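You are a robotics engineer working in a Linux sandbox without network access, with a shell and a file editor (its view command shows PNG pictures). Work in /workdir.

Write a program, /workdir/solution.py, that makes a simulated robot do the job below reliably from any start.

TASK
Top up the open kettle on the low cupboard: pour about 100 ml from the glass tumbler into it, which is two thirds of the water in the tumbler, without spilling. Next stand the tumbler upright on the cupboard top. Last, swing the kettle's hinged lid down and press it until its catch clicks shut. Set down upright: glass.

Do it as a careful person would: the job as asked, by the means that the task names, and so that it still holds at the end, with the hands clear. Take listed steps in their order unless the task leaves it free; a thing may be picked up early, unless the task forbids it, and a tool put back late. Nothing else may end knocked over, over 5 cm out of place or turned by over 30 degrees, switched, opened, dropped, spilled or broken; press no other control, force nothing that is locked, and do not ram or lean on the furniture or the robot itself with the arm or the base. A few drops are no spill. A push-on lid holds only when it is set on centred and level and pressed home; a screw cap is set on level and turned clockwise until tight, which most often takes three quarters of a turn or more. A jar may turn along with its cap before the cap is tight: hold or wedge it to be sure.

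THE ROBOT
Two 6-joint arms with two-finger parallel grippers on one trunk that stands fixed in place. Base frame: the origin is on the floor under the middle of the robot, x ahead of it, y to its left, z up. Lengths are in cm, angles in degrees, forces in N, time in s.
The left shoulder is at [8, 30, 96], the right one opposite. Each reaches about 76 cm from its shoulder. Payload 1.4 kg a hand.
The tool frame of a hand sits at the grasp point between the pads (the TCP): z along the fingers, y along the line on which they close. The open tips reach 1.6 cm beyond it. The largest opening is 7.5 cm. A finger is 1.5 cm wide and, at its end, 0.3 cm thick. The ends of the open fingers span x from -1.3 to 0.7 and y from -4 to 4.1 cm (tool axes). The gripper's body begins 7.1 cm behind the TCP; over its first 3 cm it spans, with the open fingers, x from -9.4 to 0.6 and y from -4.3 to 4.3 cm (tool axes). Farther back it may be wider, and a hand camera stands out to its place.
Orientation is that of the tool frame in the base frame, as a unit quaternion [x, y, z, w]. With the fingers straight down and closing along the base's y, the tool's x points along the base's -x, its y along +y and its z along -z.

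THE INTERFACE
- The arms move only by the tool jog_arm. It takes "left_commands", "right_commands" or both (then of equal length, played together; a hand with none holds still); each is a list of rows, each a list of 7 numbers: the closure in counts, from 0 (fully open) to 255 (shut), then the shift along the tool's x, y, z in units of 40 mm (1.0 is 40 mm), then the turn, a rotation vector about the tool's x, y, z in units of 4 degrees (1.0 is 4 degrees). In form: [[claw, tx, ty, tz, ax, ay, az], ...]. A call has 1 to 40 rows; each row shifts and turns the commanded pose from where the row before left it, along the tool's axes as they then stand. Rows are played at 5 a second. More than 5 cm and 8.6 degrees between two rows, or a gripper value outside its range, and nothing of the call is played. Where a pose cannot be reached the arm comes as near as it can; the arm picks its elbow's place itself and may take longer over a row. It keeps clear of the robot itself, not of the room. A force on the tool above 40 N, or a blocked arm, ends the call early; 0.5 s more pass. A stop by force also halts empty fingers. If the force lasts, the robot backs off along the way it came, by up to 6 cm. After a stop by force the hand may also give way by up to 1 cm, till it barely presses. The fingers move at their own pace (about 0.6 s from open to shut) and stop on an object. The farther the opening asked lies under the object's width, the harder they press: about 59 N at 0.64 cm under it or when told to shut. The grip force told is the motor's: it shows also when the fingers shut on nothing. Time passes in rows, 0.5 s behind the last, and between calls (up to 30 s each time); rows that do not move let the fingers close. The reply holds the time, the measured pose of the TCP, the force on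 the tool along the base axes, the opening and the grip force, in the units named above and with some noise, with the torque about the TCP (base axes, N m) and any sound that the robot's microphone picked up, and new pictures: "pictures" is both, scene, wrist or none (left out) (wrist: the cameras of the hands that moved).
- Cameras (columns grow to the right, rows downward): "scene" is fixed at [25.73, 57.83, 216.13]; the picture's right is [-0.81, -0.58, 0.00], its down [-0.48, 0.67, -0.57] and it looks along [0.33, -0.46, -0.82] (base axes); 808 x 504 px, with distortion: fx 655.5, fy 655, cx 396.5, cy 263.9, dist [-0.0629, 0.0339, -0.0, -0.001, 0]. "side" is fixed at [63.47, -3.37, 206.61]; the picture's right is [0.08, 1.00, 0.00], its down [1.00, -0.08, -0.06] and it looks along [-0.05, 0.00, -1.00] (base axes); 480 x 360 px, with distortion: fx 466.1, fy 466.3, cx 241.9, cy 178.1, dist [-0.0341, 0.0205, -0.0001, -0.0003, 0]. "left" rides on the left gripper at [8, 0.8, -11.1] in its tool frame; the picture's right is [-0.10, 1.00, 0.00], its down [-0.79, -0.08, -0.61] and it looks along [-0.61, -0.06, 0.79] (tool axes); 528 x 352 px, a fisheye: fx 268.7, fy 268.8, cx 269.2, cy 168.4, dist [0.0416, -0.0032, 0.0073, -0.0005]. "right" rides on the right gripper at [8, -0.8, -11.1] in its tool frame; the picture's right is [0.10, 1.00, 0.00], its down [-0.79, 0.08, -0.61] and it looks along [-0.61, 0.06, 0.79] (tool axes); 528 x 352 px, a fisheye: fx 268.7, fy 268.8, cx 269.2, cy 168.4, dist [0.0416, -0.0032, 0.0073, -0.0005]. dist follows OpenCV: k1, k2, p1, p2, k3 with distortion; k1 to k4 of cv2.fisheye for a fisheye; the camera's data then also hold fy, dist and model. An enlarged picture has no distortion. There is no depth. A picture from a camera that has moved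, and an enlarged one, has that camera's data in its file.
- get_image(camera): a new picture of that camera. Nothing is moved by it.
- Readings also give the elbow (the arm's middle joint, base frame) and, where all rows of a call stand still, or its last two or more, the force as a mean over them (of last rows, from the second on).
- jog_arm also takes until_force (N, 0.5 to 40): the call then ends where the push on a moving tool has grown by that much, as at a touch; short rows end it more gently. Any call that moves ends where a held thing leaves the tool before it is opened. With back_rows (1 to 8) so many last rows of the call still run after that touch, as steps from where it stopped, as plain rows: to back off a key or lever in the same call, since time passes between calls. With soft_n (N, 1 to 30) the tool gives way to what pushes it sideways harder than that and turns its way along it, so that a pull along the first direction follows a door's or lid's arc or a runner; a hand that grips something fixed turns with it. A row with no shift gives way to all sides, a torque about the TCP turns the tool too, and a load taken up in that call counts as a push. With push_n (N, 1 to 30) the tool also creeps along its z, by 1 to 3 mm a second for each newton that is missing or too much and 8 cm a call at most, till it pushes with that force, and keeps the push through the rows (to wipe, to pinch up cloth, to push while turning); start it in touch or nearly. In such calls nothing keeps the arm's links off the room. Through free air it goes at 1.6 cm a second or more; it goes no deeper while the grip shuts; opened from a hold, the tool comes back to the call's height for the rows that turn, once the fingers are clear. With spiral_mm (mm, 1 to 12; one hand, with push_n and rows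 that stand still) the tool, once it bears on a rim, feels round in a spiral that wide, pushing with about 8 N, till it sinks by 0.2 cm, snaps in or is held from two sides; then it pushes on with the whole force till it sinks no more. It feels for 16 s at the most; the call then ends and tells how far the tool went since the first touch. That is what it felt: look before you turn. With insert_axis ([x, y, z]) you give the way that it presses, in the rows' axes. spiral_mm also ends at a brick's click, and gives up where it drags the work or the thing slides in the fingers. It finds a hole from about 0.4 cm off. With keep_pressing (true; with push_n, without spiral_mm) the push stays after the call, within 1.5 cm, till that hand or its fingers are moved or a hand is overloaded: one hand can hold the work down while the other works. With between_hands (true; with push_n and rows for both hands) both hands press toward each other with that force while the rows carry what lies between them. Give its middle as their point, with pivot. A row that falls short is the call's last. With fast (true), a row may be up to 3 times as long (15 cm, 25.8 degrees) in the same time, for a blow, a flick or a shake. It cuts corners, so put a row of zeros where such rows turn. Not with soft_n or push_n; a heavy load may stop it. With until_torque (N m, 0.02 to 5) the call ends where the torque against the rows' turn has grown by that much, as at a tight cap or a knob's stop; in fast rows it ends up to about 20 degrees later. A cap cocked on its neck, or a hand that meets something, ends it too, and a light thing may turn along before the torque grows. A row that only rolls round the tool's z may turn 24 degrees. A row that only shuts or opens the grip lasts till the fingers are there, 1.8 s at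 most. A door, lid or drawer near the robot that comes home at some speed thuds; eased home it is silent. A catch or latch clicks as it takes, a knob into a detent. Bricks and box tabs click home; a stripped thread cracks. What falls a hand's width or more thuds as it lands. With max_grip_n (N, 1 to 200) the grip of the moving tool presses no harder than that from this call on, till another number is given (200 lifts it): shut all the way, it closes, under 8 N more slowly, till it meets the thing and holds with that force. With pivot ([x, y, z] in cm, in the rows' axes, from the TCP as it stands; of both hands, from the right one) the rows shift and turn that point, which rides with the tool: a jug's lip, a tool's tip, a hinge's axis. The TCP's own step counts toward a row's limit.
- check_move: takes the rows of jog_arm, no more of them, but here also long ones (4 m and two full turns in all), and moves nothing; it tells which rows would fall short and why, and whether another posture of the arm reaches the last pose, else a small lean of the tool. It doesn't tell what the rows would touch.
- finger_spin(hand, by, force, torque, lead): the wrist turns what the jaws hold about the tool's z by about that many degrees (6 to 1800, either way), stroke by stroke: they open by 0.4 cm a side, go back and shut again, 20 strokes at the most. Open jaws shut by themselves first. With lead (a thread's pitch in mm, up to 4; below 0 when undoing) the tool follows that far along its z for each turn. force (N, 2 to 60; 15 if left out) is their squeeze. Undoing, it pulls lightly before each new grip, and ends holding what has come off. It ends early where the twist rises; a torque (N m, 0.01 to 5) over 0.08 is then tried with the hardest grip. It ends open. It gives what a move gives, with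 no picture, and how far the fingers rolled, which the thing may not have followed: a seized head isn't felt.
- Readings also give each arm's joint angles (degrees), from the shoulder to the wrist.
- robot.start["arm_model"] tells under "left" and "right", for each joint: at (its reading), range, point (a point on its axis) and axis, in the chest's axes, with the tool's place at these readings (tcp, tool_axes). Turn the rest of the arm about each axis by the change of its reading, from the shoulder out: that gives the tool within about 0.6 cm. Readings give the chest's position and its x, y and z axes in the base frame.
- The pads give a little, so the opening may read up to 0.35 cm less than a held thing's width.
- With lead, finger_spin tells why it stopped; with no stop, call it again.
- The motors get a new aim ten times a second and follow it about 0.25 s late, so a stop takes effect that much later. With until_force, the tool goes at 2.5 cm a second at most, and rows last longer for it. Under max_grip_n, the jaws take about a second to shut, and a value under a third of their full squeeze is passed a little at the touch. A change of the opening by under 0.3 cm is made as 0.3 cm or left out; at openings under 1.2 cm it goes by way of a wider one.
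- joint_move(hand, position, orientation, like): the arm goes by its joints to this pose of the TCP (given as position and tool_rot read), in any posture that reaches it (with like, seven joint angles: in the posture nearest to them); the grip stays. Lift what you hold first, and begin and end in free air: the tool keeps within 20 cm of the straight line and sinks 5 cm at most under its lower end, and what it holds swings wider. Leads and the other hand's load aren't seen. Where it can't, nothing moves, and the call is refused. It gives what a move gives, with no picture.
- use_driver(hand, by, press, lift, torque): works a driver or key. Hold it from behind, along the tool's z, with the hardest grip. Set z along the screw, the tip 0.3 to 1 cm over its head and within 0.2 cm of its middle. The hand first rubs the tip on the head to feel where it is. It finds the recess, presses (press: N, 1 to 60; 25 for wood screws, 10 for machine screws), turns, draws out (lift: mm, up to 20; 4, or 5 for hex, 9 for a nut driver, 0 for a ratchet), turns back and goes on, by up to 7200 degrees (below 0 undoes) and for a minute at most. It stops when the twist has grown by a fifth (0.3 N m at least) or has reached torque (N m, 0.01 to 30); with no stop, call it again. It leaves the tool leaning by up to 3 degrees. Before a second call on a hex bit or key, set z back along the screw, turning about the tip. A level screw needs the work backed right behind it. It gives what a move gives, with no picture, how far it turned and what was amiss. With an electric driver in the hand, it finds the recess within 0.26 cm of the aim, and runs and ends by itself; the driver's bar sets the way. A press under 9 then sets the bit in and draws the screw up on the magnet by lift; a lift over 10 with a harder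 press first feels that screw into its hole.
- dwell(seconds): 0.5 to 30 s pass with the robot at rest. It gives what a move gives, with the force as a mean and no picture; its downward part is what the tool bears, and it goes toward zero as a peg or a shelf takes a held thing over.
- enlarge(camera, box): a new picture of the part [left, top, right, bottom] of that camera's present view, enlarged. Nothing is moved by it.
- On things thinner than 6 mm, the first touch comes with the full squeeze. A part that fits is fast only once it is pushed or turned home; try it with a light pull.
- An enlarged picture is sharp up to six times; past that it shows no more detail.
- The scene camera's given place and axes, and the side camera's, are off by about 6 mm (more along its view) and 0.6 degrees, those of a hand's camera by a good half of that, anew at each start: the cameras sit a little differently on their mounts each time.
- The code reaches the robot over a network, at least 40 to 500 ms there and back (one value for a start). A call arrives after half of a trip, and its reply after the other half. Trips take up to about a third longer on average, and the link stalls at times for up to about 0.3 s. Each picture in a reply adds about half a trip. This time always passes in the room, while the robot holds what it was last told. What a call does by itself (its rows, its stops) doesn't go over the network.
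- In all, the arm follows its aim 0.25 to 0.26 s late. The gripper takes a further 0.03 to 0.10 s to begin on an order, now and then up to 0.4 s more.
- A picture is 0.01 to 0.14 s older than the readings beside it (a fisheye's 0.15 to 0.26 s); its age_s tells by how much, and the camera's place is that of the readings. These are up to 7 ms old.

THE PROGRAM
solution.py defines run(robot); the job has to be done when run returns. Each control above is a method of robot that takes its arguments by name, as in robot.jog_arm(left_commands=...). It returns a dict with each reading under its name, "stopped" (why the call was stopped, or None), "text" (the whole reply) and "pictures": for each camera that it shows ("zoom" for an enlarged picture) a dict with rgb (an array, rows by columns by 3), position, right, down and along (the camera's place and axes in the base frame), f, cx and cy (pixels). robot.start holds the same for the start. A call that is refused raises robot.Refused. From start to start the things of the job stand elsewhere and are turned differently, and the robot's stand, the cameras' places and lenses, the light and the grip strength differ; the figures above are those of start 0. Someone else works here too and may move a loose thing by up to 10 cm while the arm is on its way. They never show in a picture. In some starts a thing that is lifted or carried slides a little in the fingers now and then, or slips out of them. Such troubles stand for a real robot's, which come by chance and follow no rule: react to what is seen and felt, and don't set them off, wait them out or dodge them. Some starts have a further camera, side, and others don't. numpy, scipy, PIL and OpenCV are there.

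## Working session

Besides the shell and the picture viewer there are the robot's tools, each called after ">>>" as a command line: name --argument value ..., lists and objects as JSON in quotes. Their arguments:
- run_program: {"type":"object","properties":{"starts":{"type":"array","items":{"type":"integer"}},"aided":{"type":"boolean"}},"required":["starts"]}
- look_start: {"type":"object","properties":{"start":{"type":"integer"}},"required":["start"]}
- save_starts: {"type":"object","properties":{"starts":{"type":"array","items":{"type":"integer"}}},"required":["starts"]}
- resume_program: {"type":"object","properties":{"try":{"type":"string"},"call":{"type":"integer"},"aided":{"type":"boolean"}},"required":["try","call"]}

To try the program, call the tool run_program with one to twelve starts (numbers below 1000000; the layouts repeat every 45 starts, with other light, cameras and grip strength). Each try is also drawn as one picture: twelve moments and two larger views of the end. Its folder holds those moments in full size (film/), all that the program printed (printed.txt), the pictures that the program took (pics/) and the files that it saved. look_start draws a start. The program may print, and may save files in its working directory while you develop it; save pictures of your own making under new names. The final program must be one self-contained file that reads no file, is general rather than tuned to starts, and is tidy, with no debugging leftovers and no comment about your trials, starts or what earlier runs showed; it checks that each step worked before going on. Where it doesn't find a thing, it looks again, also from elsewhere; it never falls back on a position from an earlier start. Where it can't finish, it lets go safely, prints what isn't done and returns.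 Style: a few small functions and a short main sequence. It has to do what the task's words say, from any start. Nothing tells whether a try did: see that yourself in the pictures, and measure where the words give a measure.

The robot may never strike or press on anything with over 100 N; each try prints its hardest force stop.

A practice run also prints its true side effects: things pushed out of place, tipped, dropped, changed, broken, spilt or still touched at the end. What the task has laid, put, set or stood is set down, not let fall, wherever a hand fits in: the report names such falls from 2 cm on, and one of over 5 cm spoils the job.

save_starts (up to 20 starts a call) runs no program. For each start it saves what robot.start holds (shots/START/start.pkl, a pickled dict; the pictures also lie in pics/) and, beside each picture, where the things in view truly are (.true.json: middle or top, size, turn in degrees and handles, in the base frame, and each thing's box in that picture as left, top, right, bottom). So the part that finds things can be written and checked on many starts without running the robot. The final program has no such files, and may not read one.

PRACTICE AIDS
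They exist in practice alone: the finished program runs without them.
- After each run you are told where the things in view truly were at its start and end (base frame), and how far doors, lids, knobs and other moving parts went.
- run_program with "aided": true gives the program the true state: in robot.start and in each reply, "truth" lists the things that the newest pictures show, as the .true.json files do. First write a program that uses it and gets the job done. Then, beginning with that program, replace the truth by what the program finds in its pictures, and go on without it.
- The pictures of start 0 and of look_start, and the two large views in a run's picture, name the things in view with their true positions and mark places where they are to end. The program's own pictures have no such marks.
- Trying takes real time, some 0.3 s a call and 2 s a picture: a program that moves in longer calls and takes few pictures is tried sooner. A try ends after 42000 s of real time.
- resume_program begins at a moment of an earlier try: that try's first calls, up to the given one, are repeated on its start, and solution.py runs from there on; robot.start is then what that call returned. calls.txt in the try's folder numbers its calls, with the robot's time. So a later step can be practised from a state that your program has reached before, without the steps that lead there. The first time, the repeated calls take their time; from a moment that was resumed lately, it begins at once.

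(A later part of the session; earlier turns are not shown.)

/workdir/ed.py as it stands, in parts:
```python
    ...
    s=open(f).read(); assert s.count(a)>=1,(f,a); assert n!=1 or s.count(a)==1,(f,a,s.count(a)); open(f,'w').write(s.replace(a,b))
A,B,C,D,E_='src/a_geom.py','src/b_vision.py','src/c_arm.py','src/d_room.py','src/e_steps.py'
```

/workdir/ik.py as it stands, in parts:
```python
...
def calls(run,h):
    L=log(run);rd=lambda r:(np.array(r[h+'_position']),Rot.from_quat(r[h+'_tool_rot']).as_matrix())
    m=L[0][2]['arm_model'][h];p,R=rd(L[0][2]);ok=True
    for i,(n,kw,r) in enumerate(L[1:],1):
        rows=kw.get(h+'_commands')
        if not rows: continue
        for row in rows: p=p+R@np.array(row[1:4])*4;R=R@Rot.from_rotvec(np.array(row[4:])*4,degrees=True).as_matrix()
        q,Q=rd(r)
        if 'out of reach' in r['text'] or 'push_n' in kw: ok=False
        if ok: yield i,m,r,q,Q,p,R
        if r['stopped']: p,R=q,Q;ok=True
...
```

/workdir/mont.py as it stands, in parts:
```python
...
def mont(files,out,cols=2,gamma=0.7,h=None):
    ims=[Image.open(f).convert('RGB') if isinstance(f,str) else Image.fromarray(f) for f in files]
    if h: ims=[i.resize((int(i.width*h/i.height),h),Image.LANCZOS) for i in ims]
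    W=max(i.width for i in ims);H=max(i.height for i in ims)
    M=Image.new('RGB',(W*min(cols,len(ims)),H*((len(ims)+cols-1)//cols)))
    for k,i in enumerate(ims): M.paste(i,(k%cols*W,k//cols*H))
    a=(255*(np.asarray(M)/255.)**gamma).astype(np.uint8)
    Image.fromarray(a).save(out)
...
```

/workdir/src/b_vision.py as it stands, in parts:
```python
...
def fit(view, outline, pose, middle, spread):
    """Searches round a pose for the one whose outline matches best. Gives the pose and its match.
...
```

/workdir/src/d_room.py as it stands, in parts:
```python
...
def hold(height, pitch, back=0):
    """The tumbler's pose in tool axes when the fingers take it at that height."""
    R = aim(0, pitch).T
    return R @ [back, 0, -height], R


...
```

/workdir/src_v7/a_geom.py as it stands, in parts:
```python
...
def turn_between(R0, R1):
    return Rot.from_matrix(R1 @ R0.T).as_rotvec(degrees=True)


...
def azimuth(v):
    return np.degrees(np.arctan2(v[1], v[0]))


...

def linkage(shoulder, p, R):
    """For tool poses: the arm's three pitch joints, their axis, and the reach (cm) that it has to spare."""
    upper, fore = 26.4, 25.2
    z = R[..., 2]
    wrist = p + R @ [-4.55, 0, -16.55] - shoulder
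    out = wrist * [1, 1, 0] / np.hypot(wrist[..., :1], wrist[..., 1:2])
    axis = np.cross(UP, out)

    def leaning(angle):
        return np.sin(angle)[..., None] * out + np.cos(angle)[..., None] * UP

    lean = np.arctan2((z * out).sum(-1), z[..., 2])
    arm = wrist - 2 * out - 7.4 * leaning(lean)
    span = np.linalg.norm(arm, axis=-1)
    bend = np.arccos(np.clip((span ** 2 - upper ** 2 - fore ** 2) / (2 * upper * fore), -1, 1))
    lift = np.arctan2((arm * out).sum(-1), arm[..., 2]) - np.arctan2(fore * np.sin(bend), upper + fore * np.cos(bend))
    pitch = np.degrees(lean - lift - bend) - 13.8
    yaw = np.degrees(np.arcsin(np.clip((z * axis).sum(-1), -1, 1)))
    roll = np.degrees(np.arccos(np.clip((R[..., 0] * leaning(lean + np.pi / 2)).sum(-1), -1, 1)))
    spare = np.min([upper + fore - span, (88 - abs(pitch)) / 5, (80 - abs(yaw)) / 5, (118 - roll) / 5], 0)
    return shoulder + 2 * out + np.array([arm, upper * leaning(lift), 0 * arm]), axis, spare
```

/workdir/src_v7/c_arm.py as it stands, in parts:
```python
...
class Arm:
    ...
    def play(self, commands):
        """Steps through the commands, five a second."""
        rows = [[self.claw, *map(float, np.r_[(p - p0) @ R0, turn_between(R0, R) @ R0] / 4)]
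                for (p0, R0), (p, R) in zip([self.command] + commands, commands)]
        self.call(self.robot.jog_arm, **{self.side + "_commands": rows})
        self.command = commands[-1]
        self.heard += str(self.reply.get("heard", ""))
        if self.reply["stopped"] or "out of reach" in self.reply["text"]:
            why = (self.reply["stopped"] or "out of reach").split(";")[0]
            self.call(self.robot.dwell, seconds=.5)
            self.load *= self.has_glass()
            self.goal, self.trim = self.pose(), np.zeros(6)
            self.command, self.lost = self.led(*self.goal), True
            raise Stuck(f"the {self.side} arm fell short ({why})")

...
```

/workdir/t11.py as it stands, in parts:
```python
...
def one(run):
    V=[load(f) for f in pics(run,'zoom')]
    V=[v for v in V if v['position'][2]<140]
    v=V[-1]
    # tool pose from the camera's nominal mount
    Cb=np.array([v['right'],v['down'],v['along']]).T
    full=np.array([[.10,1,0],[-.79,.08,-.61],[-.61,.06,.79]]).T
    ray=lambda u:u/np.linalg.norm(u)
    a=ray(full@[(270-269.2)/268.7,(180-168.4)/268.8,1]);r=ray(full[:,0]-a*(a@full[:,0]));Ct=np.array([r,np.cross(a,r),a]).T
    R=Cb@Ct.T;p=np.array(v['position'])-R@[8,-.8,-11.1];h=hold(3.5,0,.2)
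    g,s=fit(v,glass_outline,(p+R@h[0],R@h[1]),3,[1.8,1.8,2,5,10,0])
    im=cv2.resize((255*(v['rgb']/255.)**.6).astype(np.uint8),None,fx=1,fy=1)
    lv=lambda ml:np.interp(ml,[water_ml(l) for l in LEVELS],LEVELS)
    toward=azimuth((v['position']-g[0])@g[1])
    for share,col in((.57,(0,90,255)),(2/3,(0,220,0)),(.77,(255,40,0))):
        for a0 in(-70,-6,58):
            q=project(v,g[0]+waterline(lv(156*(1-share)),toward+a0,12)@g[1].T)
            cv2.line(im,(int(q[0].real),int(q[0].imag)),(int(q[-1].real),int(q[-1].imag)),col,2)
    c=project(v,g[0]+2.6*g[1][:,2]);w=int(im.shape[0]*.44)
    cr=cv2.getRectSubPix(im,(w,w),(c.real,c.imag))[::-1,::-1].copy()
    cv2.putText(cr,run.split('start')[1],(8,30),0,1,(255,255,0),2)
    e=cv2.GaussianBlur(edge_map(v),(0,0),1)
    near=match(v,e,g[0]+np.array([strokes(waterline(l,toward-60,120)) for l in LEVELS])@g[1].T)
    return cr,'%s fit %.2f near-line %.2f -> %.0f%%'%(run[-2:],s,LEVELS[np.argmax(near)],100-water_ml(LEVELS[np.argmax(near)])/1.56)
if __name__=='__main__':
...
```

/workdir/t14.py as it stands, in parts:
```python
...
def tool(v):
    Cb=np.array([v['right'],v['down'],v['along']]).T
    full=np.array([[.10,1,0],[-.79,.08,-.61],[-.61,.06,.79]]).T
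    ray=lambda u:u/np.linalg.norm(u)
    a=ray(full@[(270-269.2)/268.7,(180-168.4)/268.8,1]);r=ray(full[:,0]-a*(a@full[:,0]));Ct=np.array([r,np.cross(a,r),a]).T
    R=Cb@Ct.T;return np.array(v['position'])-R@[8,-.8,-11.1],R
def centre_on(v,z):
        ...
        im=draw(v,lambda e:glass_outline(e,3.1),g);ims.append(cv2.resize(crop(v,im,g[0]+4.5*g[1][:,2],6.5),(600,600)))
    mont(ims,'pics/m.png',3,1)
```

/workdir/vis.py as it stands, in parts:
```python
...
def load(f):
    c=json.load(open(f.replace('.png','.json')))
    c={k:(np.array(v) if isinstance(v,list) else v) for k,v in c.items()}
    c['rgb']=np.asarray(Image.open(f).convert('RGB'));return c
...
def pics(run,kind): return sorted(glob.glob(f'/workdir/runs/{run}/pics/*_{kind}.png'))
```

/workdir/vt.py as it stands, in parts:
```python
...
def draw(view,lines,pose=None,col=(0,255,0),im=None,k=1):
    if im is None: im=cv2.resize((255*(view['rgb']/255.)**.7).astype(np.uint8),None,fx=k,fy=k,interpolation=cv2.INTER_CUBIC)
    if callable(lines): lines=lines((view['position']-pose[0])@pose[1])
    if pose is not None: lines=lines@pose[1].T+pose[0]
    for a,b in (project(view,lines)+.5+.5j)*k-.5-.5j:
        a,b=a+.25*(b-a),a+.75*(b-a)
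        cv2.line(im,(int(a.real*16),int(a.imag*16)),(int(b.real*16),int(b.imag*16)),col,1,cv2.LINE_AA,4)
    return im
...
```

>>> run_program --starts '[16076,4474,26125,12936,80734,77502,73230,63983,69498,50046]'

```text
start 16076: the program ran to its end; ended at 218 s after 101 calls; force stops 0; side effects: none; picture: runs/040_start16076/film.png
truly, at the start (base frame, cm): brush glass middle [67.2, 7.6, 85.0], turned -43.0 degrees; kettle middle [67.0, -11.9, 89.8], turned 90.0 degrees; low cupboard top top [74.8, -10.0, 80.0], turned -90.0 degrees; kettle lid middle [66.9, -9.7, 105.6], turned to 81.9 degrees (shut 0.0, open 82.0); kettle base middle [78.0, -35.2, 81.1], turned -90.0 degrees; kettle switch middle [76.7, -9.5, 82.2], turned to -0.0 degrees (shut 0.0, open 14.0)
truly, at the end (base frame, cm): brush glass middle [60.0, 6.3, 85.0], turned -45.0 degrees; kettle middle [67.0, -11.9, 89.8], turned 90.0 degrees; low cupboard top top [74.8, -10.0, 80.0], turned -90.0 degrees; kettle lid middle [66.9, -14.7, 99.9], turned to -0.0 degrees (shut 0.0, open 82.0)
truly, parts that move: kettle lid turns from 0 (shut) to 82 (open) degrees: 81.9 at the start, -0 to 81.9 on the way, -0 at the end; kettle switch turns from 0 (shut) to 14 (open) degrees: -0 at the start, -0 to -0 on the way, 0 at the end; soap pump slides from 0 (shut) to 13 (open) mm: -0 at the start, -0 to -0 on the way, -0 at the end; left low cupboard door turns from 0 (shut) to 108 (open) degrees: 0 at the start, 0 to 0 on the way, 0 at the end
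Poured about 95 ml of 157 ml; the tumbler stands.
The lid has clicked shut.

start 4474: the program ran to its end; ended at 221 s after 95 calls; force stops 0; side effects: none; picture: runs/040_start4474/film.png
truly, at the start (base frame, cm): brush glass middle [69.9, 8.1, 85.0], turned 35.0 degrees; kettle middle [63.6, -11.7, 89.8], turned 178.0 degrees; low cupboard top top [74.8, -5.0, 80.0], turned -90.0 degrees; kettle lid middle [61.4, -11.7, 105.6], turned to 81.9 degrees (shut 0.0, open 82.0); kettle switch middle [61.5, -2.0, 82.2], turned to -0.0 degrees (shut 0.0, open 14.0); kettle base middle [78.0, -30.2, 81.1], turned -90.0 degrees
truly, at the end (base frame, cm): brush glass middle [60.7, 9.5, 85.0], turned 32.0 degrees; kettle middle [63.5, -11.7, 89.8], turned 178.0 degrees; low cupboard top top [74.8, -5.0, 80.0], turned -90.0 degrees; kettle lid middle [66.3, -11.8, 99.9], turned to -0.0 degrees (shut 0.0, open 82.0)
truly, parts that move: kettle lid turns from 0 (shut) to 82 (open) degrees: 81.9 at the start, -0 to 81.9 on the way, -0 at the end; kettle switch turns from 0 (shut) to 14 (open) degrees: -0 at the start, -0 to -0 on the way, 0 at the end; soap pump slides from 0 (shut) to 13 (open) mm: -0 at the start, -0 to -0 on the way, -0 at the end; left low cupboard door turns from 0 (shut) to 108 (open) degrees: 0 at the start, 0 to 0 on the way, 0 at the end
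Poured about 108 ml of 157 ml; the tumbler stands.
The lid has clicked shut.

start 26125: the program ran to its end; ended at 213 s after 109 calls; force stops 0; side effects: brush glass is still touched; cupboard door1 is still touched; picture: runs/040_start26125/film.png
truly, at the start (base frame, cm): brush glass middle [68.2, 13.8, 85.0], turned -81.0 degrees; kettle middle [67.0, -6.9, 89.8], turned 90.0 degrees; low cupboard top top [74.8, -5.0, 80.0], turned -90.0 degrees; kettle lid middle [66.9, -4.7, 105.6], turned to 81.9 degrees (shut 0.0, open 82.0); kettle base middle [78.0, -30.2, 81.1], turned -90.0 degrees
truly, at the end (base frame, cm): brush glass middle [58.0, 11.1, 91.5], turned -69.0 degrees; kettle middle [67.0, -6.9, 89.8], turned 90.0 degrees; low cupboard top top [74.8, -5.0, 80.0], turned -90.0 degrees; kettle lid middle [66.9, -4.7, 105.6], turned to 81.9 degrees (shut 0.0, open 82.0); kettle switch middle [76.7, -4.5, 82.2], turned to 0.0 degrees (shut 0.0, open 14.0); egg middle [84.0, 5.4, 82.8], turned -165.0 degrees; egg bowl middle [83.5, 3.0, 83.4], turned 0.0 degrees; egg middle [83.8, 1.2, 82.8], turned -126.0 degrees; soap pump middle [88.8, 24.0, 102.5], slid to -0.0 (shut 0.0, open 1.3)
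truly, parts that move: kettle lid turns from 0 (shut) to 82 (open) degrees: 81.9 at the start, 81.9 to 81.9 on the way, 81.9 at the end; kettle switch turns from 0 (shut) to 14 (open) degrees: -0 at the start, -0 to -0 on the way, 0 at the end; soap pump slides from 0 (shut) to 13 (open) mm: -0 at the start, -0 to -0 on the way, -0 at the end; left low cupboard door turns from 0 (shut) to 108 (open) degrees: 0 at the start, 0 to 0 on the way, 0 at the end
Drawing back, as the right arm fell short (stopped in row 17 (right hand): the held thing left the tool)
Drawing back, as the right arm fell short (out of reach)
Drawing back, as the right arm fell short (out of reach)
Drawing back, as the right arm fell short (out of reach)
Not done: pouring, standing the tumbler down and shutting the lid, as the right arm fell short (out of reach).

start 12936: the program ran to its end; ended at 266 s after 122 calls; force stops 0; side effects: none; picture: runs/040_start12936/film.png
truly, at the start (base frame, cm): brush glass middle [65.5, 16.3, 85.0], turned -98.0 degrees; kettle middle [62.0, -11.9, 89.8], turned 90.0 degrees; low cupboard top top [69.8, -10.0, 80.0], turned -90.0 degrees; kettle lid middle [61.9, -9.7, 105.6], turned to 81.9 degrees (shut 0.0, open 82.0); kettle base middle [73.0, -35.2, 81.1], turned -90.0 degrees; kettle switch middle [71.7, -9.5, 82.2], turned to -0.0 degrees (shut 0.0, open 14.0)
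truly, at the end (base frame, cm): brush glass middle [55.4, 6.2, 85.0], turned -110.0 degrees; kettle middle [62.0, -11.9, 89.8], turned 90.0 degrees; low cupboard top top [69.8, -10.0, 80.0], turned -90.0 degrees; kettle lid middle [61.9, -14.7, 99.9], turned to -0.0 degrees (shut 0.0, open 82.0); kettle base middle [73.0, -35.2, 81.1], turned -90.0 degrees
truly, parts that move: kettle lid turns from 0 (shut) to 82 (open) degrees: 81.9 at the start, -0 to 81.9 on the way, -0 at the end; kettle switch turns from 0 (shut) to 14 (open) degrees: -0 at the start, -0 to -0 on the way, 0 at the end; soap pump slides from 0 (shut) to 13 (open) mm: -0 at the start, -0 to -0 on the way, -0 at the end; left low cupboard door turns from 0 (shut) to 108 (open) degrees: 0 at the start, 0 to 0 on the way, 0 at the end
Drawing back, as the tumbler has slid in the fingers
Poured about 107 ml of 156 ml; the tumbler stands.
The lid has clicked shut.

start 80734: the program ran to its end; ended at 176 s after 76 calls; force stops 0; side effects: none; picture: runs/040_start80734/film.png
truly, at the start (base frame, cm): brush glass middle [53.4, 10.8, 85.0], turned -174.0 degrees; kettle middle [60.4, -8.7, 89.8], turned 83.0 degrees; kettle lid middle [60.6, -6.5, 105.6], turned to 81.9 degrees (shut 0.0, open 82.0); kettle base middle [73.0, -35.2, 81.1], turned -90.0 degrees; kettle switch middle [70.3, -7.6, 82.2], turned to -0.0 degrees (shut 0.0, open 14.0)
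truly, at the end (base frame, cm): brush glass middle [54.2, 10.5, 85.0], turned -172.0 degrees; kettle middle [60.4, -8.7, 89.8], turned 83.0 degrees; kettle lid middle [60.0, -11.5, 99.9], turned to -0.0 degrees (shut 0.0, open 82.0); kettle base middle [73.0, -35.2, 81.1], turned -90.0 degrees
truly, parts that move: kettle lid turns from 0 (shut) to 82 (open) degrees: 81.9 at the start, -0 to 81.9 on the way, -0 at the end; kettle switch turns from 0 (shut) to 14 (open) degrees: -0 at the start, -0 to -0 on the way, 0 at the end; left low cupboard door turns from 0 (shut) to 108 (open) degrees: 0 at the start, 0 to 0 on the way, 0 at the end; soap pump slides from 0 (shut) to 13 (open) mm: -0 at the start, -0 to -0 on the way, -0 at the end
Poured about 102 ml of 155 ml; the tumbler stands.
The lid has clicked shut.

start 77502: the program ran to its end; ended at 157 s after 67 calls; force stops 0; side effects: none; picture: runs/040_start77502/film.png
truly, at the start (base frame, cm): brush glass middle [55.6, 8.3, 85.0], turned 54.0 degrees; kettle middle [62.0, -11.9, 89.8], turned 90.0 degrees; low cupboard top top [69.8, -10.0, 80.0], turned -90.0 degrees; kettle lid middle [61.9, -9.7, 105.6], turned to 81.9 degrees (shut 0.0, open 82.0); kettle base middle [73.0, -35.2, 81.1], turned -90.0 degrees; kettle switch middle [71.7, -9.5, 82.2], turned to -0.0 degrees (shut 0.0, open 14.0)
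truly, at the end (base frame, cm): brush glass middle [55.9, 8.4, 85.0], turned 53.0 degrees; kettle middle [62.0, -11.9, 89.8], turned 90.0 degrees; kettle lid middle [61.9, -14.7, 99.9], turned to -0.0 degrees (shut 0.0, open 82.0); kettle base middle [73.0, -35.2, 81.1], turned -90.0 degrees
truly, parts that move: kettle lid turns from 0 (shut) to 82 (open) degrees: 81.9 at the start, -0 to 81.9 on the way, -0 at the end; kettle switch turns from 0 (shut) to 14 (open) degrees: -0 at the start, -0 to -0 on the way, 0 at the end; soap pump slides from 0 (shut) to 13 (open) mm: -0 at the start, -0 to -0 on the way, -0 at the end; left low cupboard door turns from 0 (shut) to 108 (open) degrees: 0 at the start, 0 to 0 on the way, 0 at the end
Poured about 101 ml of 161 ml; the tumbler stands.
The lid has clicked shut.

start 73230: the program ran to its end; ended at 193 s after 93 calls; force stops 0; side effects: brush glass broken; spilled 150 ml or g; brush glass was dropped, not set down; something was spilt; picture: runs/040_start73230/film.png
truly, at the start (base frame, cm): brush glass middle [66.9, 4.7, 85.0], turned -96.0 degrees; kettle middle [67.0, -11.9, 89.8], turned 90.0 degrees; low cupboard top top [74.8, -10.0, 80.0], turned -90.0 degrees; kettle lid middle [66.9, -9.7, 105.6], turned to 81.9 degrees (shut 0.0, open 82.0); kettle base middle [78.0, -35.2, 81.1], turned -90.0 degrees; kettle switch middle [76.7, -9.5, 82.2], turned to -0.0 degrees (shut 0.0, open 14.0)
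truly, at the end (base frame, cm): brush glass middle [1521.6, 916.4, -6004.5], turned -116.0 degrees; kettle middle [67.0, -11.9, 89.8], turned 90.0 degrees; low cupboard top top [74.8, -10.0, 80.0], turned -90.0 degrees; kettle lid middle [66.9, -9.7, 105.6], turned to 81.9 degrees (shut 0.0, open 82.0)
truly, parts that move: kettle lid turns from 0 (shut) to 82 (open) degrees: 81.9 at the start, 81.9 to 81.9 on the way, 81.9 at the end; kettle switch turns from 0 (shut) to 14 (open) degrees: -0 at the start, -0 to -0 on the way, -0 at the end; soap pump slides from 0 (shut) to 13 (open) mm: -0 at the start, -0 to -0 on the way, -0 at the end; left low cupboard door turns from 0 (shut) to 108 (open) degrees: 0 at the start, 0 to 0 on the way, 0 at the end
Drawing back, as the right arm fell short (stopped in row 16 (right hand): the held thing left the tool)
Not done: pouring, standing the tumbler down and shutting the lid, as the tumbler was not found.

start 63983: the program ran to its end; ended at 218 s after 90 calls; force stops 0; side effects: none; picture: runs/040_start63983/film.png
truly, at the start (base frame, cm): brush glass middle [58.7, 25.0, 85.0], turned 37.0 degrees; kettle middle [62.0, -1.9, 89.8], turned 90.0 degrees; low cupboard top top [69.8, 0.0, 80.0], turned -90.0 degrees; kettle lid middle [61.9, 0.3, 105.6], turned to 81.9 degrees (shut 0.0, open 82.0); kettle base middle [73.0, -25.2, 81.1], turned -90.0 degrees; kettle switch middle [71.7, 0.5, 82.2], turned to -0.0 degrees (shut 0.0, open 14.0); egg middle [79.0, 10.4, 82.8], turned -165.0 degrees; egg bowl middle [78.5, 8.0, 83.4], turned 0.0 degrees
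truly, at the end (base frame, cm): brush glass middle [55.2, 15.5, 85.0], turned 27.0 degrees; kettle middle [62.0, -1.9, 89.8], turned 90.0 degrees; low cupboard top top [69.8, 0.0, 80.0], turned -90.0 degrees; kettle lid middle [61.9, -4.7, 99.9], turned to -0.0 degrees (shut 0.0, open 82.0); kettle base middle [73.0, -25.2, 81.1], turned -90.0 degrees
truly, parts that move: kettle lid turns from 0 (shut) to 82 (open) degrees: 81.9 at the start, -0 to 81.9 on the way, -0 at the end; kettle switch turns from 0 (shut) to 14 (open) degrees: -0 at the start, -0 to -0 on the way, 0 at the end; soap pump slides from 0 (shut) to 13 (open) mm: -0 at the start, -0 to -0 on the way, -0 at the end; left low cupboard door turns from 0 (shut) to 108 (open) degrees: 0 at the start, 0 to 0 on the way, 0 at the end
Poured about 96 ml of 158 ml; the tumbler stands.
The lid has clicked shut.

start 69498: the program ran to its end; ended at 289 s after 117 calls; force stops 0; side effects: none; picture: runs/040_start69498/film.png
truly, at the start (base frame, cm): brush glass middle [59.4, 6.1, 85.0], turned -144.0 degrees; kettle middle [67.0, -11.9, 89.8], turned 90.0 degrees; low cupboard top top [74.8, -10.0, 80.0], turned -90.0 degrees; kettle lid middle [66.9, -9.7, 105.6], turned to 81.9 degrees (shut 0.0, open 82.0); kettle base middle [78.0, -35.2, 81.1], turned -90.0 degrees; kettle switch middle [76.7, -9.5, 82.2], turned to -0.0 degrees (shut 0.0, open 14.0)
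truly, at the end (base frame, cm): brush glass middle [60.3, 6.5, 85.0], turned -129.0 degrees; kettle middle [67.0, -11.9, 89.8], turned 90.0 degrees; low cupboard top top [74.8, -10.0, 80.0], turned -90.0 degrees; kettle lid middle [67.0, -14.7, 99.9], turned to -0.0 degrees (shut 0.0, open 82.0)
truly, parts that move: kettle lid turns from 0 (shut) to 82 (open) degrees: 81.9 at the start, -0 to 81.9 on the way, -0 at the end; kettle switch turns from 0 (shut) to 14 (open) degrees: -0 at the start, -0 to -0 on the way, 0 at the end; left low cupboard door turns from 0 (shut) to 108 (open) degrees: 0 at the start, 0 to 0 on the way, 0 at the end; soap pump slides from 0 (shut) to 13 (open) mm: -0 at the start, -0 to -0 on the way, -0 at the end
Poured about 99 ml of 157 ml; the tumbler stands.
The lid has clicked shut.

start 50046: the program ran to its end; ended at 230 s after 95 calls; force stops 0; side effects: none; picture: runs/040_start50046/film.png
truly, at the start (base frame, cm): brush glass middle [56.5, 22.6, 85.0], turned -13.0 degrees; kettle middle [58.4, -10.4, 89.8], turned 177.0 degrees; low cupboard top top [69.8, -5.0, 80.0], turned -90.0 degrees; kettle lid middle [56.2, -10.4, 105.6], turned to 81.9 degrees (shut 0.0, open 82.0); kettle base middle [73.0, -30.2, 81.1], turned -90.0 degrees; kettle switch middle [56.5, -0.7, 82.2], turned to -0.0 degrees (shut 0.0, open 14.0)
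truly, at the end (base frame, cm): brush glass middle [55.1, 10.0, 85.0], turned -20.0 degrees; kettle middle [58.3, -10.4, 89.8], turned 176.0 degrees; low cupboard top top [69.8, -5.0, 80.0], turned -90.0 degrees; kettle lid middle [61.1, -10.7, 99.9], turned to -0.0 degrees (shut 0.0, open 82.0); kettle base middle [73.0, -30.2, 81.1], turned -90.0 degrees; kettle switch middle [56.6, -0.6, 82.2], turned to 0.0 degrees (shut 0.0, open 14.0)
truly, parts that move: kettle lid turns from 0 (shut) to 82 (open) degrees: 81.9 at the start, -0 to 82 on the way, -0 at the end; kettle switch turns from 0 (shut) to 14 (open) degrees: -0 at the start, -0 to -0 on the way, 0 at the end; soap pump slides from 0 (shut) to 13 (open) mm: -0 at the start, -0 to -0 on the way, -0 at the end; left low cupboard door turns from 0 (shut) to 108 (open) degrees: 0 at the start, 0 to 0 on the way, 0 at the end
Poured about 95 ml of 156 ml; the tumbler stands.
The lid has clicked shut.
```

```bash
cd /workdir; cut -c1-60 runs/040_start26125/calls.txt | sed -n 52,112p | tr '\n' ';'; echo; cut -c1-60 runs/040_start73230/calls.txt | sed -n 52,70p | tr '\n' ';'; ls runs/040_start26125/pics | grep png | tail -8; ls runs/040_start26125/film
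```

```text
52 101.0 s jog_arm;53 102.1 s dwell;54 104.1 s jog_arm;55 106.7 s jog_arm;56 111.7 s jog_arm;57 112.5 s joint_move;58 112.5 s enlarge;59 113.0 s enlarge;60 113.4 s enlarge;61 116.3 s enlarge;62 116.8 s enlarge;63 117.2 s enlarge;64 121.5 s jog_arm;65 121.5 s get_image;66 121.7 s enlarge;67 125.9 s jog_arm;68 133.7 s jog_arm;69 134.7 s jog_arm;70 135.7 s jog_arm;71 136.8 s jog_arm;72 136.8 s enlarge;73 140.2 s jog_arm;74 141.2 s jog_arm;75 141.2 s enlarge;76 143.0 s jog_arm;77 143.0 s enlarge;78 144.4 s jog_arm;79 146.8 s jog_arm;80 149.7 s jog_arm;81 150.7 s jog_arm;82 151.7 s jog_arm;83 153.5 s jog_arm;84 161.9 s jog_arm;85 162.0 s enlarge;86 162.6 s enlarge;87 168.6 s jog_arm;88 168.6 s enlarge;89 174.0 s jog_arm;90 174.1 s get_image;91 174.5 s enlarge;92 178.6 s jog_arm;93 178.7 s get_image;94 179.1 s enlarge;95 183.8 s jog_arm;96 183.9 s enlarge;97 190.1 s jog_arm;98 193.9 s jog_arm;99 194.0 s enlarge;100 202.1 s jog_arm;101 202.2 s enlarge;102 204.5 s jog_arm;103 205.6 s dwell;104 206.9 s jog_arm;105 208.0 s dwell;106 209.4 s jog_arm;107 210.5 s dwell;108 211.9 s jog_arm;109 212.9 s dwell;
52 120.3 s jog_arm;53 123.1 s jog_arm;54 124.5 s jog_arm;55 127.8 s jog_arm;56 129.2 s jog_arm;57 130.6 s jog_arm;58 132.8 s jog_arm;59 137.9 s jog_arm;60 139.4 s dwell;61 142.0 s jog_arm;62 145.0 s jog_arm;63 150.7 s jog_arm;64 151.9 s joint_move;65 152.3 s enlarge;66 153.4 s enlarge;67 154.4 s enlarge;68 157.8 s enlarge;69 158.9 s enlarge;70 159.9 s enlarge;109_zoom.png
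112_right.png
113_zoom.png
115_right.png
116_zoom.png
119_zoom.png
123_zoom.png
125_zoom.png
00_0s.png
01_13s.png
02_32s.png
03_51s.png
04_67s.png
05_88s.png
06_101s.png
07_121s.png
08_141s.png
09_162s.png
10_194s.png
11_213s.png
```

View /workdir/runs/040_start26125/film.png

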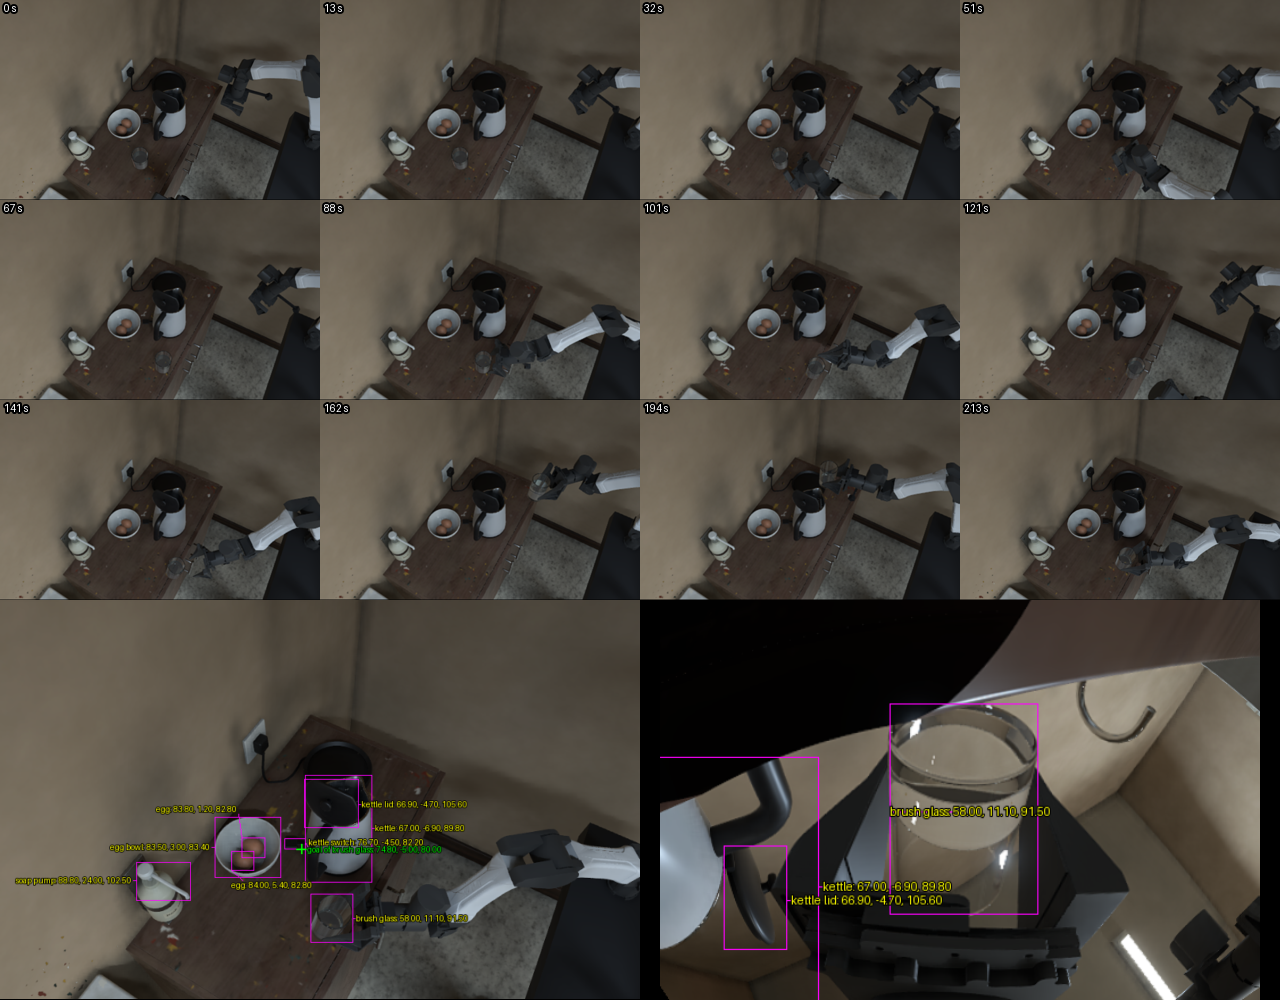

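```bash
cd /workdir && cat > t22.py <<'E'
from t14 import *
run=sys.argv[1];ims=[]
F=pics(run,'zoom');V=[(f,load(f)) for f in F];H=[(f,v) for f,v in V if v['position'][2]<140]
for f,v in H[-int(sys.argv[2]):]:
    p,R=tool(v);h=hold(3.5,0,.2)
    g,s=fit(v,glass_outline,(p+R@h[0],R@h[1]),3,[1.8,1.8,2,8,20,0])
    rel=turn_between(h[1],R.T@g[1])
    print(os.path.basename(f),'tcp',p.round(1),'az %.0f pitch %.0f'%(azimuth(R[:,2]),-np.degrees(np.arcsin(R[2,2]))),'fit %.2f'%s,'foot',((g[0]-p)@R).round(1),'turn',rel.round(0),'tilt %.0f'%np.degrees(np.arccos(g[1][2,2])))
    im=draw(v,glass_outline,g);cv2.putText(im,os.path.basename(f)[:3],(8,30),0,1,(255,255,0),2);ims.append(im)
mont(ims,'pics/m.png',5,1,380)
E
python3 t22.py 040_start26125 9
```

```text
090_zoom.png tcp [39.9  2.9 92.4] az 34 pitch 44 fit 0.25 foot [ 2.1 -0.8  0.5] turn [ 0. 16.  1.] tilt 60
094_zoom.png tcp [46.2  5.7 85. ] az 35 pitch 26 fit 0.26 foot [2.9 0.1 0.7] turn [  0. -22.   6.] tilt 8
096_zoom.png tcp [49.7  8.2 85.8] az 36 pitch 26 fit 0.27 foot [1.8 0.4 0.3] turn [ 0. 19.  1.] tilt 46
106_zoom.png tcp [ 50.7 -18.6 107.5] az 50 pitch -4 fit 0.52 foot [ 2.3 -0.2 -0.1] turn [ 0. -1.  0.] tilt 5
109_zoom.png tcp [ 63.4 -18.8 106.8] az 10 pitch -3 fit 0.49 foot [ 2.3 -0.2 -0.2] turn [-0. -0.  0.] tilt 6
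113_zoom.png tcp [ 62.9 -19.4 106.9] az 6 pitch 13 fit 0.51 foot [ 2.2 -0.2 -0.2] turn [ 0.  1. -0.] tilt 30
116_zoom.png tcp [ 63.  -19.7 104.5] az 7 pitch 13 fit 0.52 foot [ 2.2 -0.2 -0.2] turn [ 0.  1. -0.] tilt 28
123_zoom.png tcp [ 63.9 -19.1 107. ] az 9 pitch -3 fit 0.56 foot [ 2.2 -0.2 -0.2] turn [-0.  1. -0.] tilt 6
125_zoom.png tcp [56.1 10.8 87.5] az 34 pitch -6 fit 0.49 foot [ 2.1 -0.2 -0.5] turn [0. 4. 0.] tilt 4
```

View /workdir/pics/m.png

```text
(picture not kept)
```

```bash
cd /workdir; cat > solution.py <<'E'
def run(robot):
    r = robot.start
    print([l for l in r["text"].split("\n") if "left_" not in l and "chest" not in l])
E
```

```text
(no output)
```

>>> resume_program --try "040_start26125" --call 102

```text
start 26125: the program ran to its end; ended at 205 s after 0 calls; force stops 0; side effects: brush glass is still touched; picture: runs/041_start26125/film.png
truly, at the start (base frame, cm): brush glass middle [68.2, 13.8, 85.0], turned -81.0 degrees; kettle middle [67.0, -6.9, 89.8], turned 90.0 degrees; low cupboard top top [74.8, -5.0, 80.0], turned -90.0 degrees; kettle lid middle [66.9, -4.7, 105.6], turned to 81.9 degrees (shut 0.0, open 82.0); kettle base middle [78.0, -30.2, 81.1], turned -90.0 degrees
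truly, at the end (base frame, cm): brush glass middle [57.5, 10.7, 89.2], turned -69.0 degrees; kettle middle [67.0, -6.9, 89.8], turned 90.0 degrees; low cupboard top top [74.8, -5.0, 80.0], turned -90.0 degrees; kettle lid middle [66.9, -4.7, 105.6], turned to 81.9 degrees (shut 0.0, open 82.0); kettle switch middle [76.7, -4.5, 82.2], turned to 0.0 degrees (shut 0.0, open 14.0); egg middle [84.0, 5.4, 82.8], turned -165.0 degrees; egg bowl middle [83.5, 3.0, 83.4], turned 0.0 degrees; egg middle [83.8, 1.2, 82.8], turned -126.0 degrees; soap pump middle [88.8, 24.0, 102.5], slid to -0.0 (shut 0.0, open 1.3); left low cupboard door middle [53.7, 14.9, 44.1], turned to 0.0 degrees (shut 0.0, open 108.0)
truly, parts that move: kettle lid turns from 0 (shut) to 82 (open) degrees: 81.9 at the start, 81.9 to 81.9 on the way, 81.9 at the end; kettle switch turns from 0 (shut) to 14 (open) degrees: -0 at the start, -0 to -0 on the way, 0 at the end; soap pump slides from 0 (shut) to 13 (open) mm: -0 at the start, -0 to -0 on the way, -0 at the end; left low cupboard door turns from 0 (shut) to 108 (open) degrees: 0 at the start, 0 to 0 on the way, 0 at the end
['time: 204.5', 'right_position: [56.27, 11.01, 88.49]', 'right_tool_rot: [-0.166, 0.59, 0.248, 0.75]', 'right_contact_force: [-3.1, -3.0, -0.5]', 'right_ft_torque: [0.0, 0.08, 0.0]', 'right_grip_width: 6.29', 'right_gripper_force: 50.6', 'right_joint angles: [40.8, 64.8, 0.0, 93.3, -82.6, 96.6, 0.9]', 'right_elbow: [25.62, -13.09, 107.2]', 'right hand out of reach, approached as far as the arm can: row 6 (row 6: joint 4 at its end (1 is at the shoulder); short by 0.3 cm and 1.0 degrees)', "right joints allow a turn about the tool's z of: [40.0, -110.0]"]
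```

```bash
cd /workdir && cp final_v8.py solution.py; cat > t23.py <<'E'
from t5 import *
s=pickle.load(open('shots/25/start.pkl','rb'));m=s['arm_model']['right']
J=m['joints'] if isinstance(m,dict) and 'joints' in m else m
print([(j['at'],j['range']) for j in J] if isinstance(J,list) else J)
src=open('src/a_geom.py').read();src=src[src.index('def linkage'):].replace('axis, spare','axis, spare, pitch, yaw, roll').replace('def linkage','def lk');exec(src)
sh=np.array([6,-30,96.])
print(lk(sh,np.array([56.27,11.01,88.49]),Rot.from_quat([-0.166,0.59,0.248,0.75]).as_matrix())[2:])
# model pitch against the joint's reading, and how near the limit commands come
err=[];low=[]
for run in sorted(glob.glob('runs/02[5-9]_*')+glob.glob('runs/03[0259]_*')):
    try: L=log(run.split('/')[1])
    except: continue
    worst=0
    for n,kw,r in L:
        if n!='jog_arm': continue
        for h,y in(('right',-30),('left',30)):
            if h+'_commands' in kw:
                o=lk(np.array([6,y,96.]),np.array(r[h+'_position']),Rot.from_quat(r[h+'_tool_rot']).as_matrix())
                j=r[h+'_joint angles'][4];err.append((j,o[3]-j));worst=min(worst,j)
    low.append((worst,run[5:]))
e=np.array(err);print('model - reading',[(a,e[(e[:,0]>=a)&(e[:,0]<a+20),1].mean().round(2),e[(e[:,0]>=a)&(e[:,0]<a+20),1].std().round(2)) for a in range(-90,70,20) if ((e[:,0]>=a)&(e[:,0]<a+20)).any()])
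print(sorted(low)[:12])
E
python3 t23.py; sed -n 25,75p src/c_arm.py
```

```text
{'at': [-0.12, 26.75, 0.0, 93.29, 59.72, 89.68, -0.27], 'range': [[-148.0, 173.0], [-88.0, 118.0], [0.0, 0.0], [2.0, 175.0], [-88.0, 88.0], [2.0, 178.0], [-118.0, 118.0]], 'point': [[6.0, -30.0, -4.09], [8.0, -30.0, 0.0], [8.0, -30.0, 0.0], [19.88, -30.03, 23.58], [44.09, -30.08, 16.51], [48.08, -30.09, 9.12], [44.14, -30.06, 5.58]], 'axis': [[0.0, 0.0, 1.0], [0.0021, 1.0, 0.0], [0.0, 0.0, 0.0], [0.0021, 1.0, 0.0], [0.0021, 1.0, 0.0], [-1.0, 0.0021, -0.0043], [0.0043, 0.0056, -1.0]], 'slides': [False, False, False, False, False, False, False], 'tcp': [39.8, -30.0, -7.54], 'tool_axes': [[-1.0, -0.0026, -0.0043], [-0.0026, 1.0, 0.0056], [0.0043, 0.0056, -1.0]]}
(np.float64(1.1261756501112246), np.float64(-82.36912174944388), np.float64(-6.599824397395469), np.float64(0.8826135169586445))
model - reading [(-90, np.float64(0.28), np.float64(0.09)), (-70, np.float64(0.29), np.float64(0.08)), (-50, np.float64(0.34), np.float64(0.1)), (-30, np.float64(0.34), np.float64(0.11)), (-10, np.float64(0.37), np.float64(0.16)), (10, np.float64(0.26), np.float64(0.28)), (30, np.float64(-0.06), np.float64(0.29)), (50, np.float64(-0.11), np.float64(0.1))]
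[(-86.4, '035_start231'), (-84.2, '028_start13'), (-83.7, '035_start29'), (-82.9, '025_start4'), (-82.3, '039_start70560'), (-81.5, '028_start10'), (-79.0, '027_start9'), (-78.8, '025_start23'), (-78.6, '026_start68'), (-77.1, '027_start10'), (-76.4, '029_start18'), (-75.9, '030_start34')]
    def reading(self):
        return np.array(self.reply[self.side + "_position"]), Rot.from_quat(self.reply[self.side + "_tool_rot"]).as_matrix()

    def pose(self):
        p, R = self.reading()
        return p, self.skew @ R

    def led(self, p, R, extra=0, lift=-.3):
        """The command under which the arm rests at p, R with its load and an extra one. lift turns each joint up."""
        R = self.skew.T @ R
        joints, axis, _ = linkage(self.shoulder, p, R)
        for joint, lever, stiffness in zip(joints, (p - joints) @ np.cross(axis, UP) / 100, self.STIFFNESS):
            turn = rot(axis, -np.degrees((self.load + extra) * lever / stiffness) - lift)
            p, R = joint + turn @ (p - joint), turn @ R
        return p + self.trim[:3], rot(self.trim[3:], 1) @ R

    def call(self, control, **arguments):
        try:
            self.reply = control(**arguments)
        except self.robot.Refused as why:
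            raise Stuck(f"a move was refused ({why})")

    def play(self, commands):
        """Steps through the commands, five a second."""
        rows = [[self.claw, *map(float, np.r_[(p - p0) @ R0, turn_between(R0, R) @ R0] / 4)]
                for (p0, R0), (p, R) in zip([self.command] + commands, commands)]
        self.call(self.robot.jog_arm, **{self.side + "_commands": rows})
        self.command = commands[-1]
        self.heard += str(self.reply.get("heard", ""))
        if self.reply["stopped"] or "out of reach" in self.reply["text"]:
            why = (self.reply["stopped"] or "out of reach").split(";")[0]
            self.call(self.robot.dwell, seconds=.5)
            self.load *= self.has_glass()
            self.goal, self.trim = self.pose(), np.zeros(6)
            self.command, self.lost = self.led(*self.goal), True
            raise Stuck(f"the {self.side} arm fell short ({why})")

    def move(self, *stops, speed=13, spin=30):
        """Goes smoothly by way of the stops. A load is carried a little high and let down at the end, so friction helps bear it."""
        self.goal, start = stops[-1], self.command
        way = [self.led(*stop, lift=2) for stop in stops] if self.load else [self.led(*stop) for stop in stops]
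        way = np.array([np.r_[p, turn_between(start[1], R)] for p, R in [start, *way, self.led(*self.goal)]])
        steps = np.diff(way[:-1], axis=0)
        rows = 5 * np.maximum(np.linalg.norm(steps[:, :3] * [1, 1, 1.7], axis=1) / speed, np.linalg.norm(steps[:, 3:], axis=1) / spin)
        times = np.cumsum([0, *rows * min(1, 29 / (rows.sum() + .01)), 7 if self.load else 0])
        blend = 5 if times[-1] > 3 else 2
        path = [np.convolve(np.interp(np.arange(2 - blend, times[-1] + blend), times, part), np.ones(blend) / blend, "valid") for part in way.T]
        self.play([(at[:3], rot(at[3:], 1) @ start[1]) for at in np.transpose(path)])

    def resume(self):
        """Sets the command anew where the free hand is, as a move that fell short leaves it unknown."""
```

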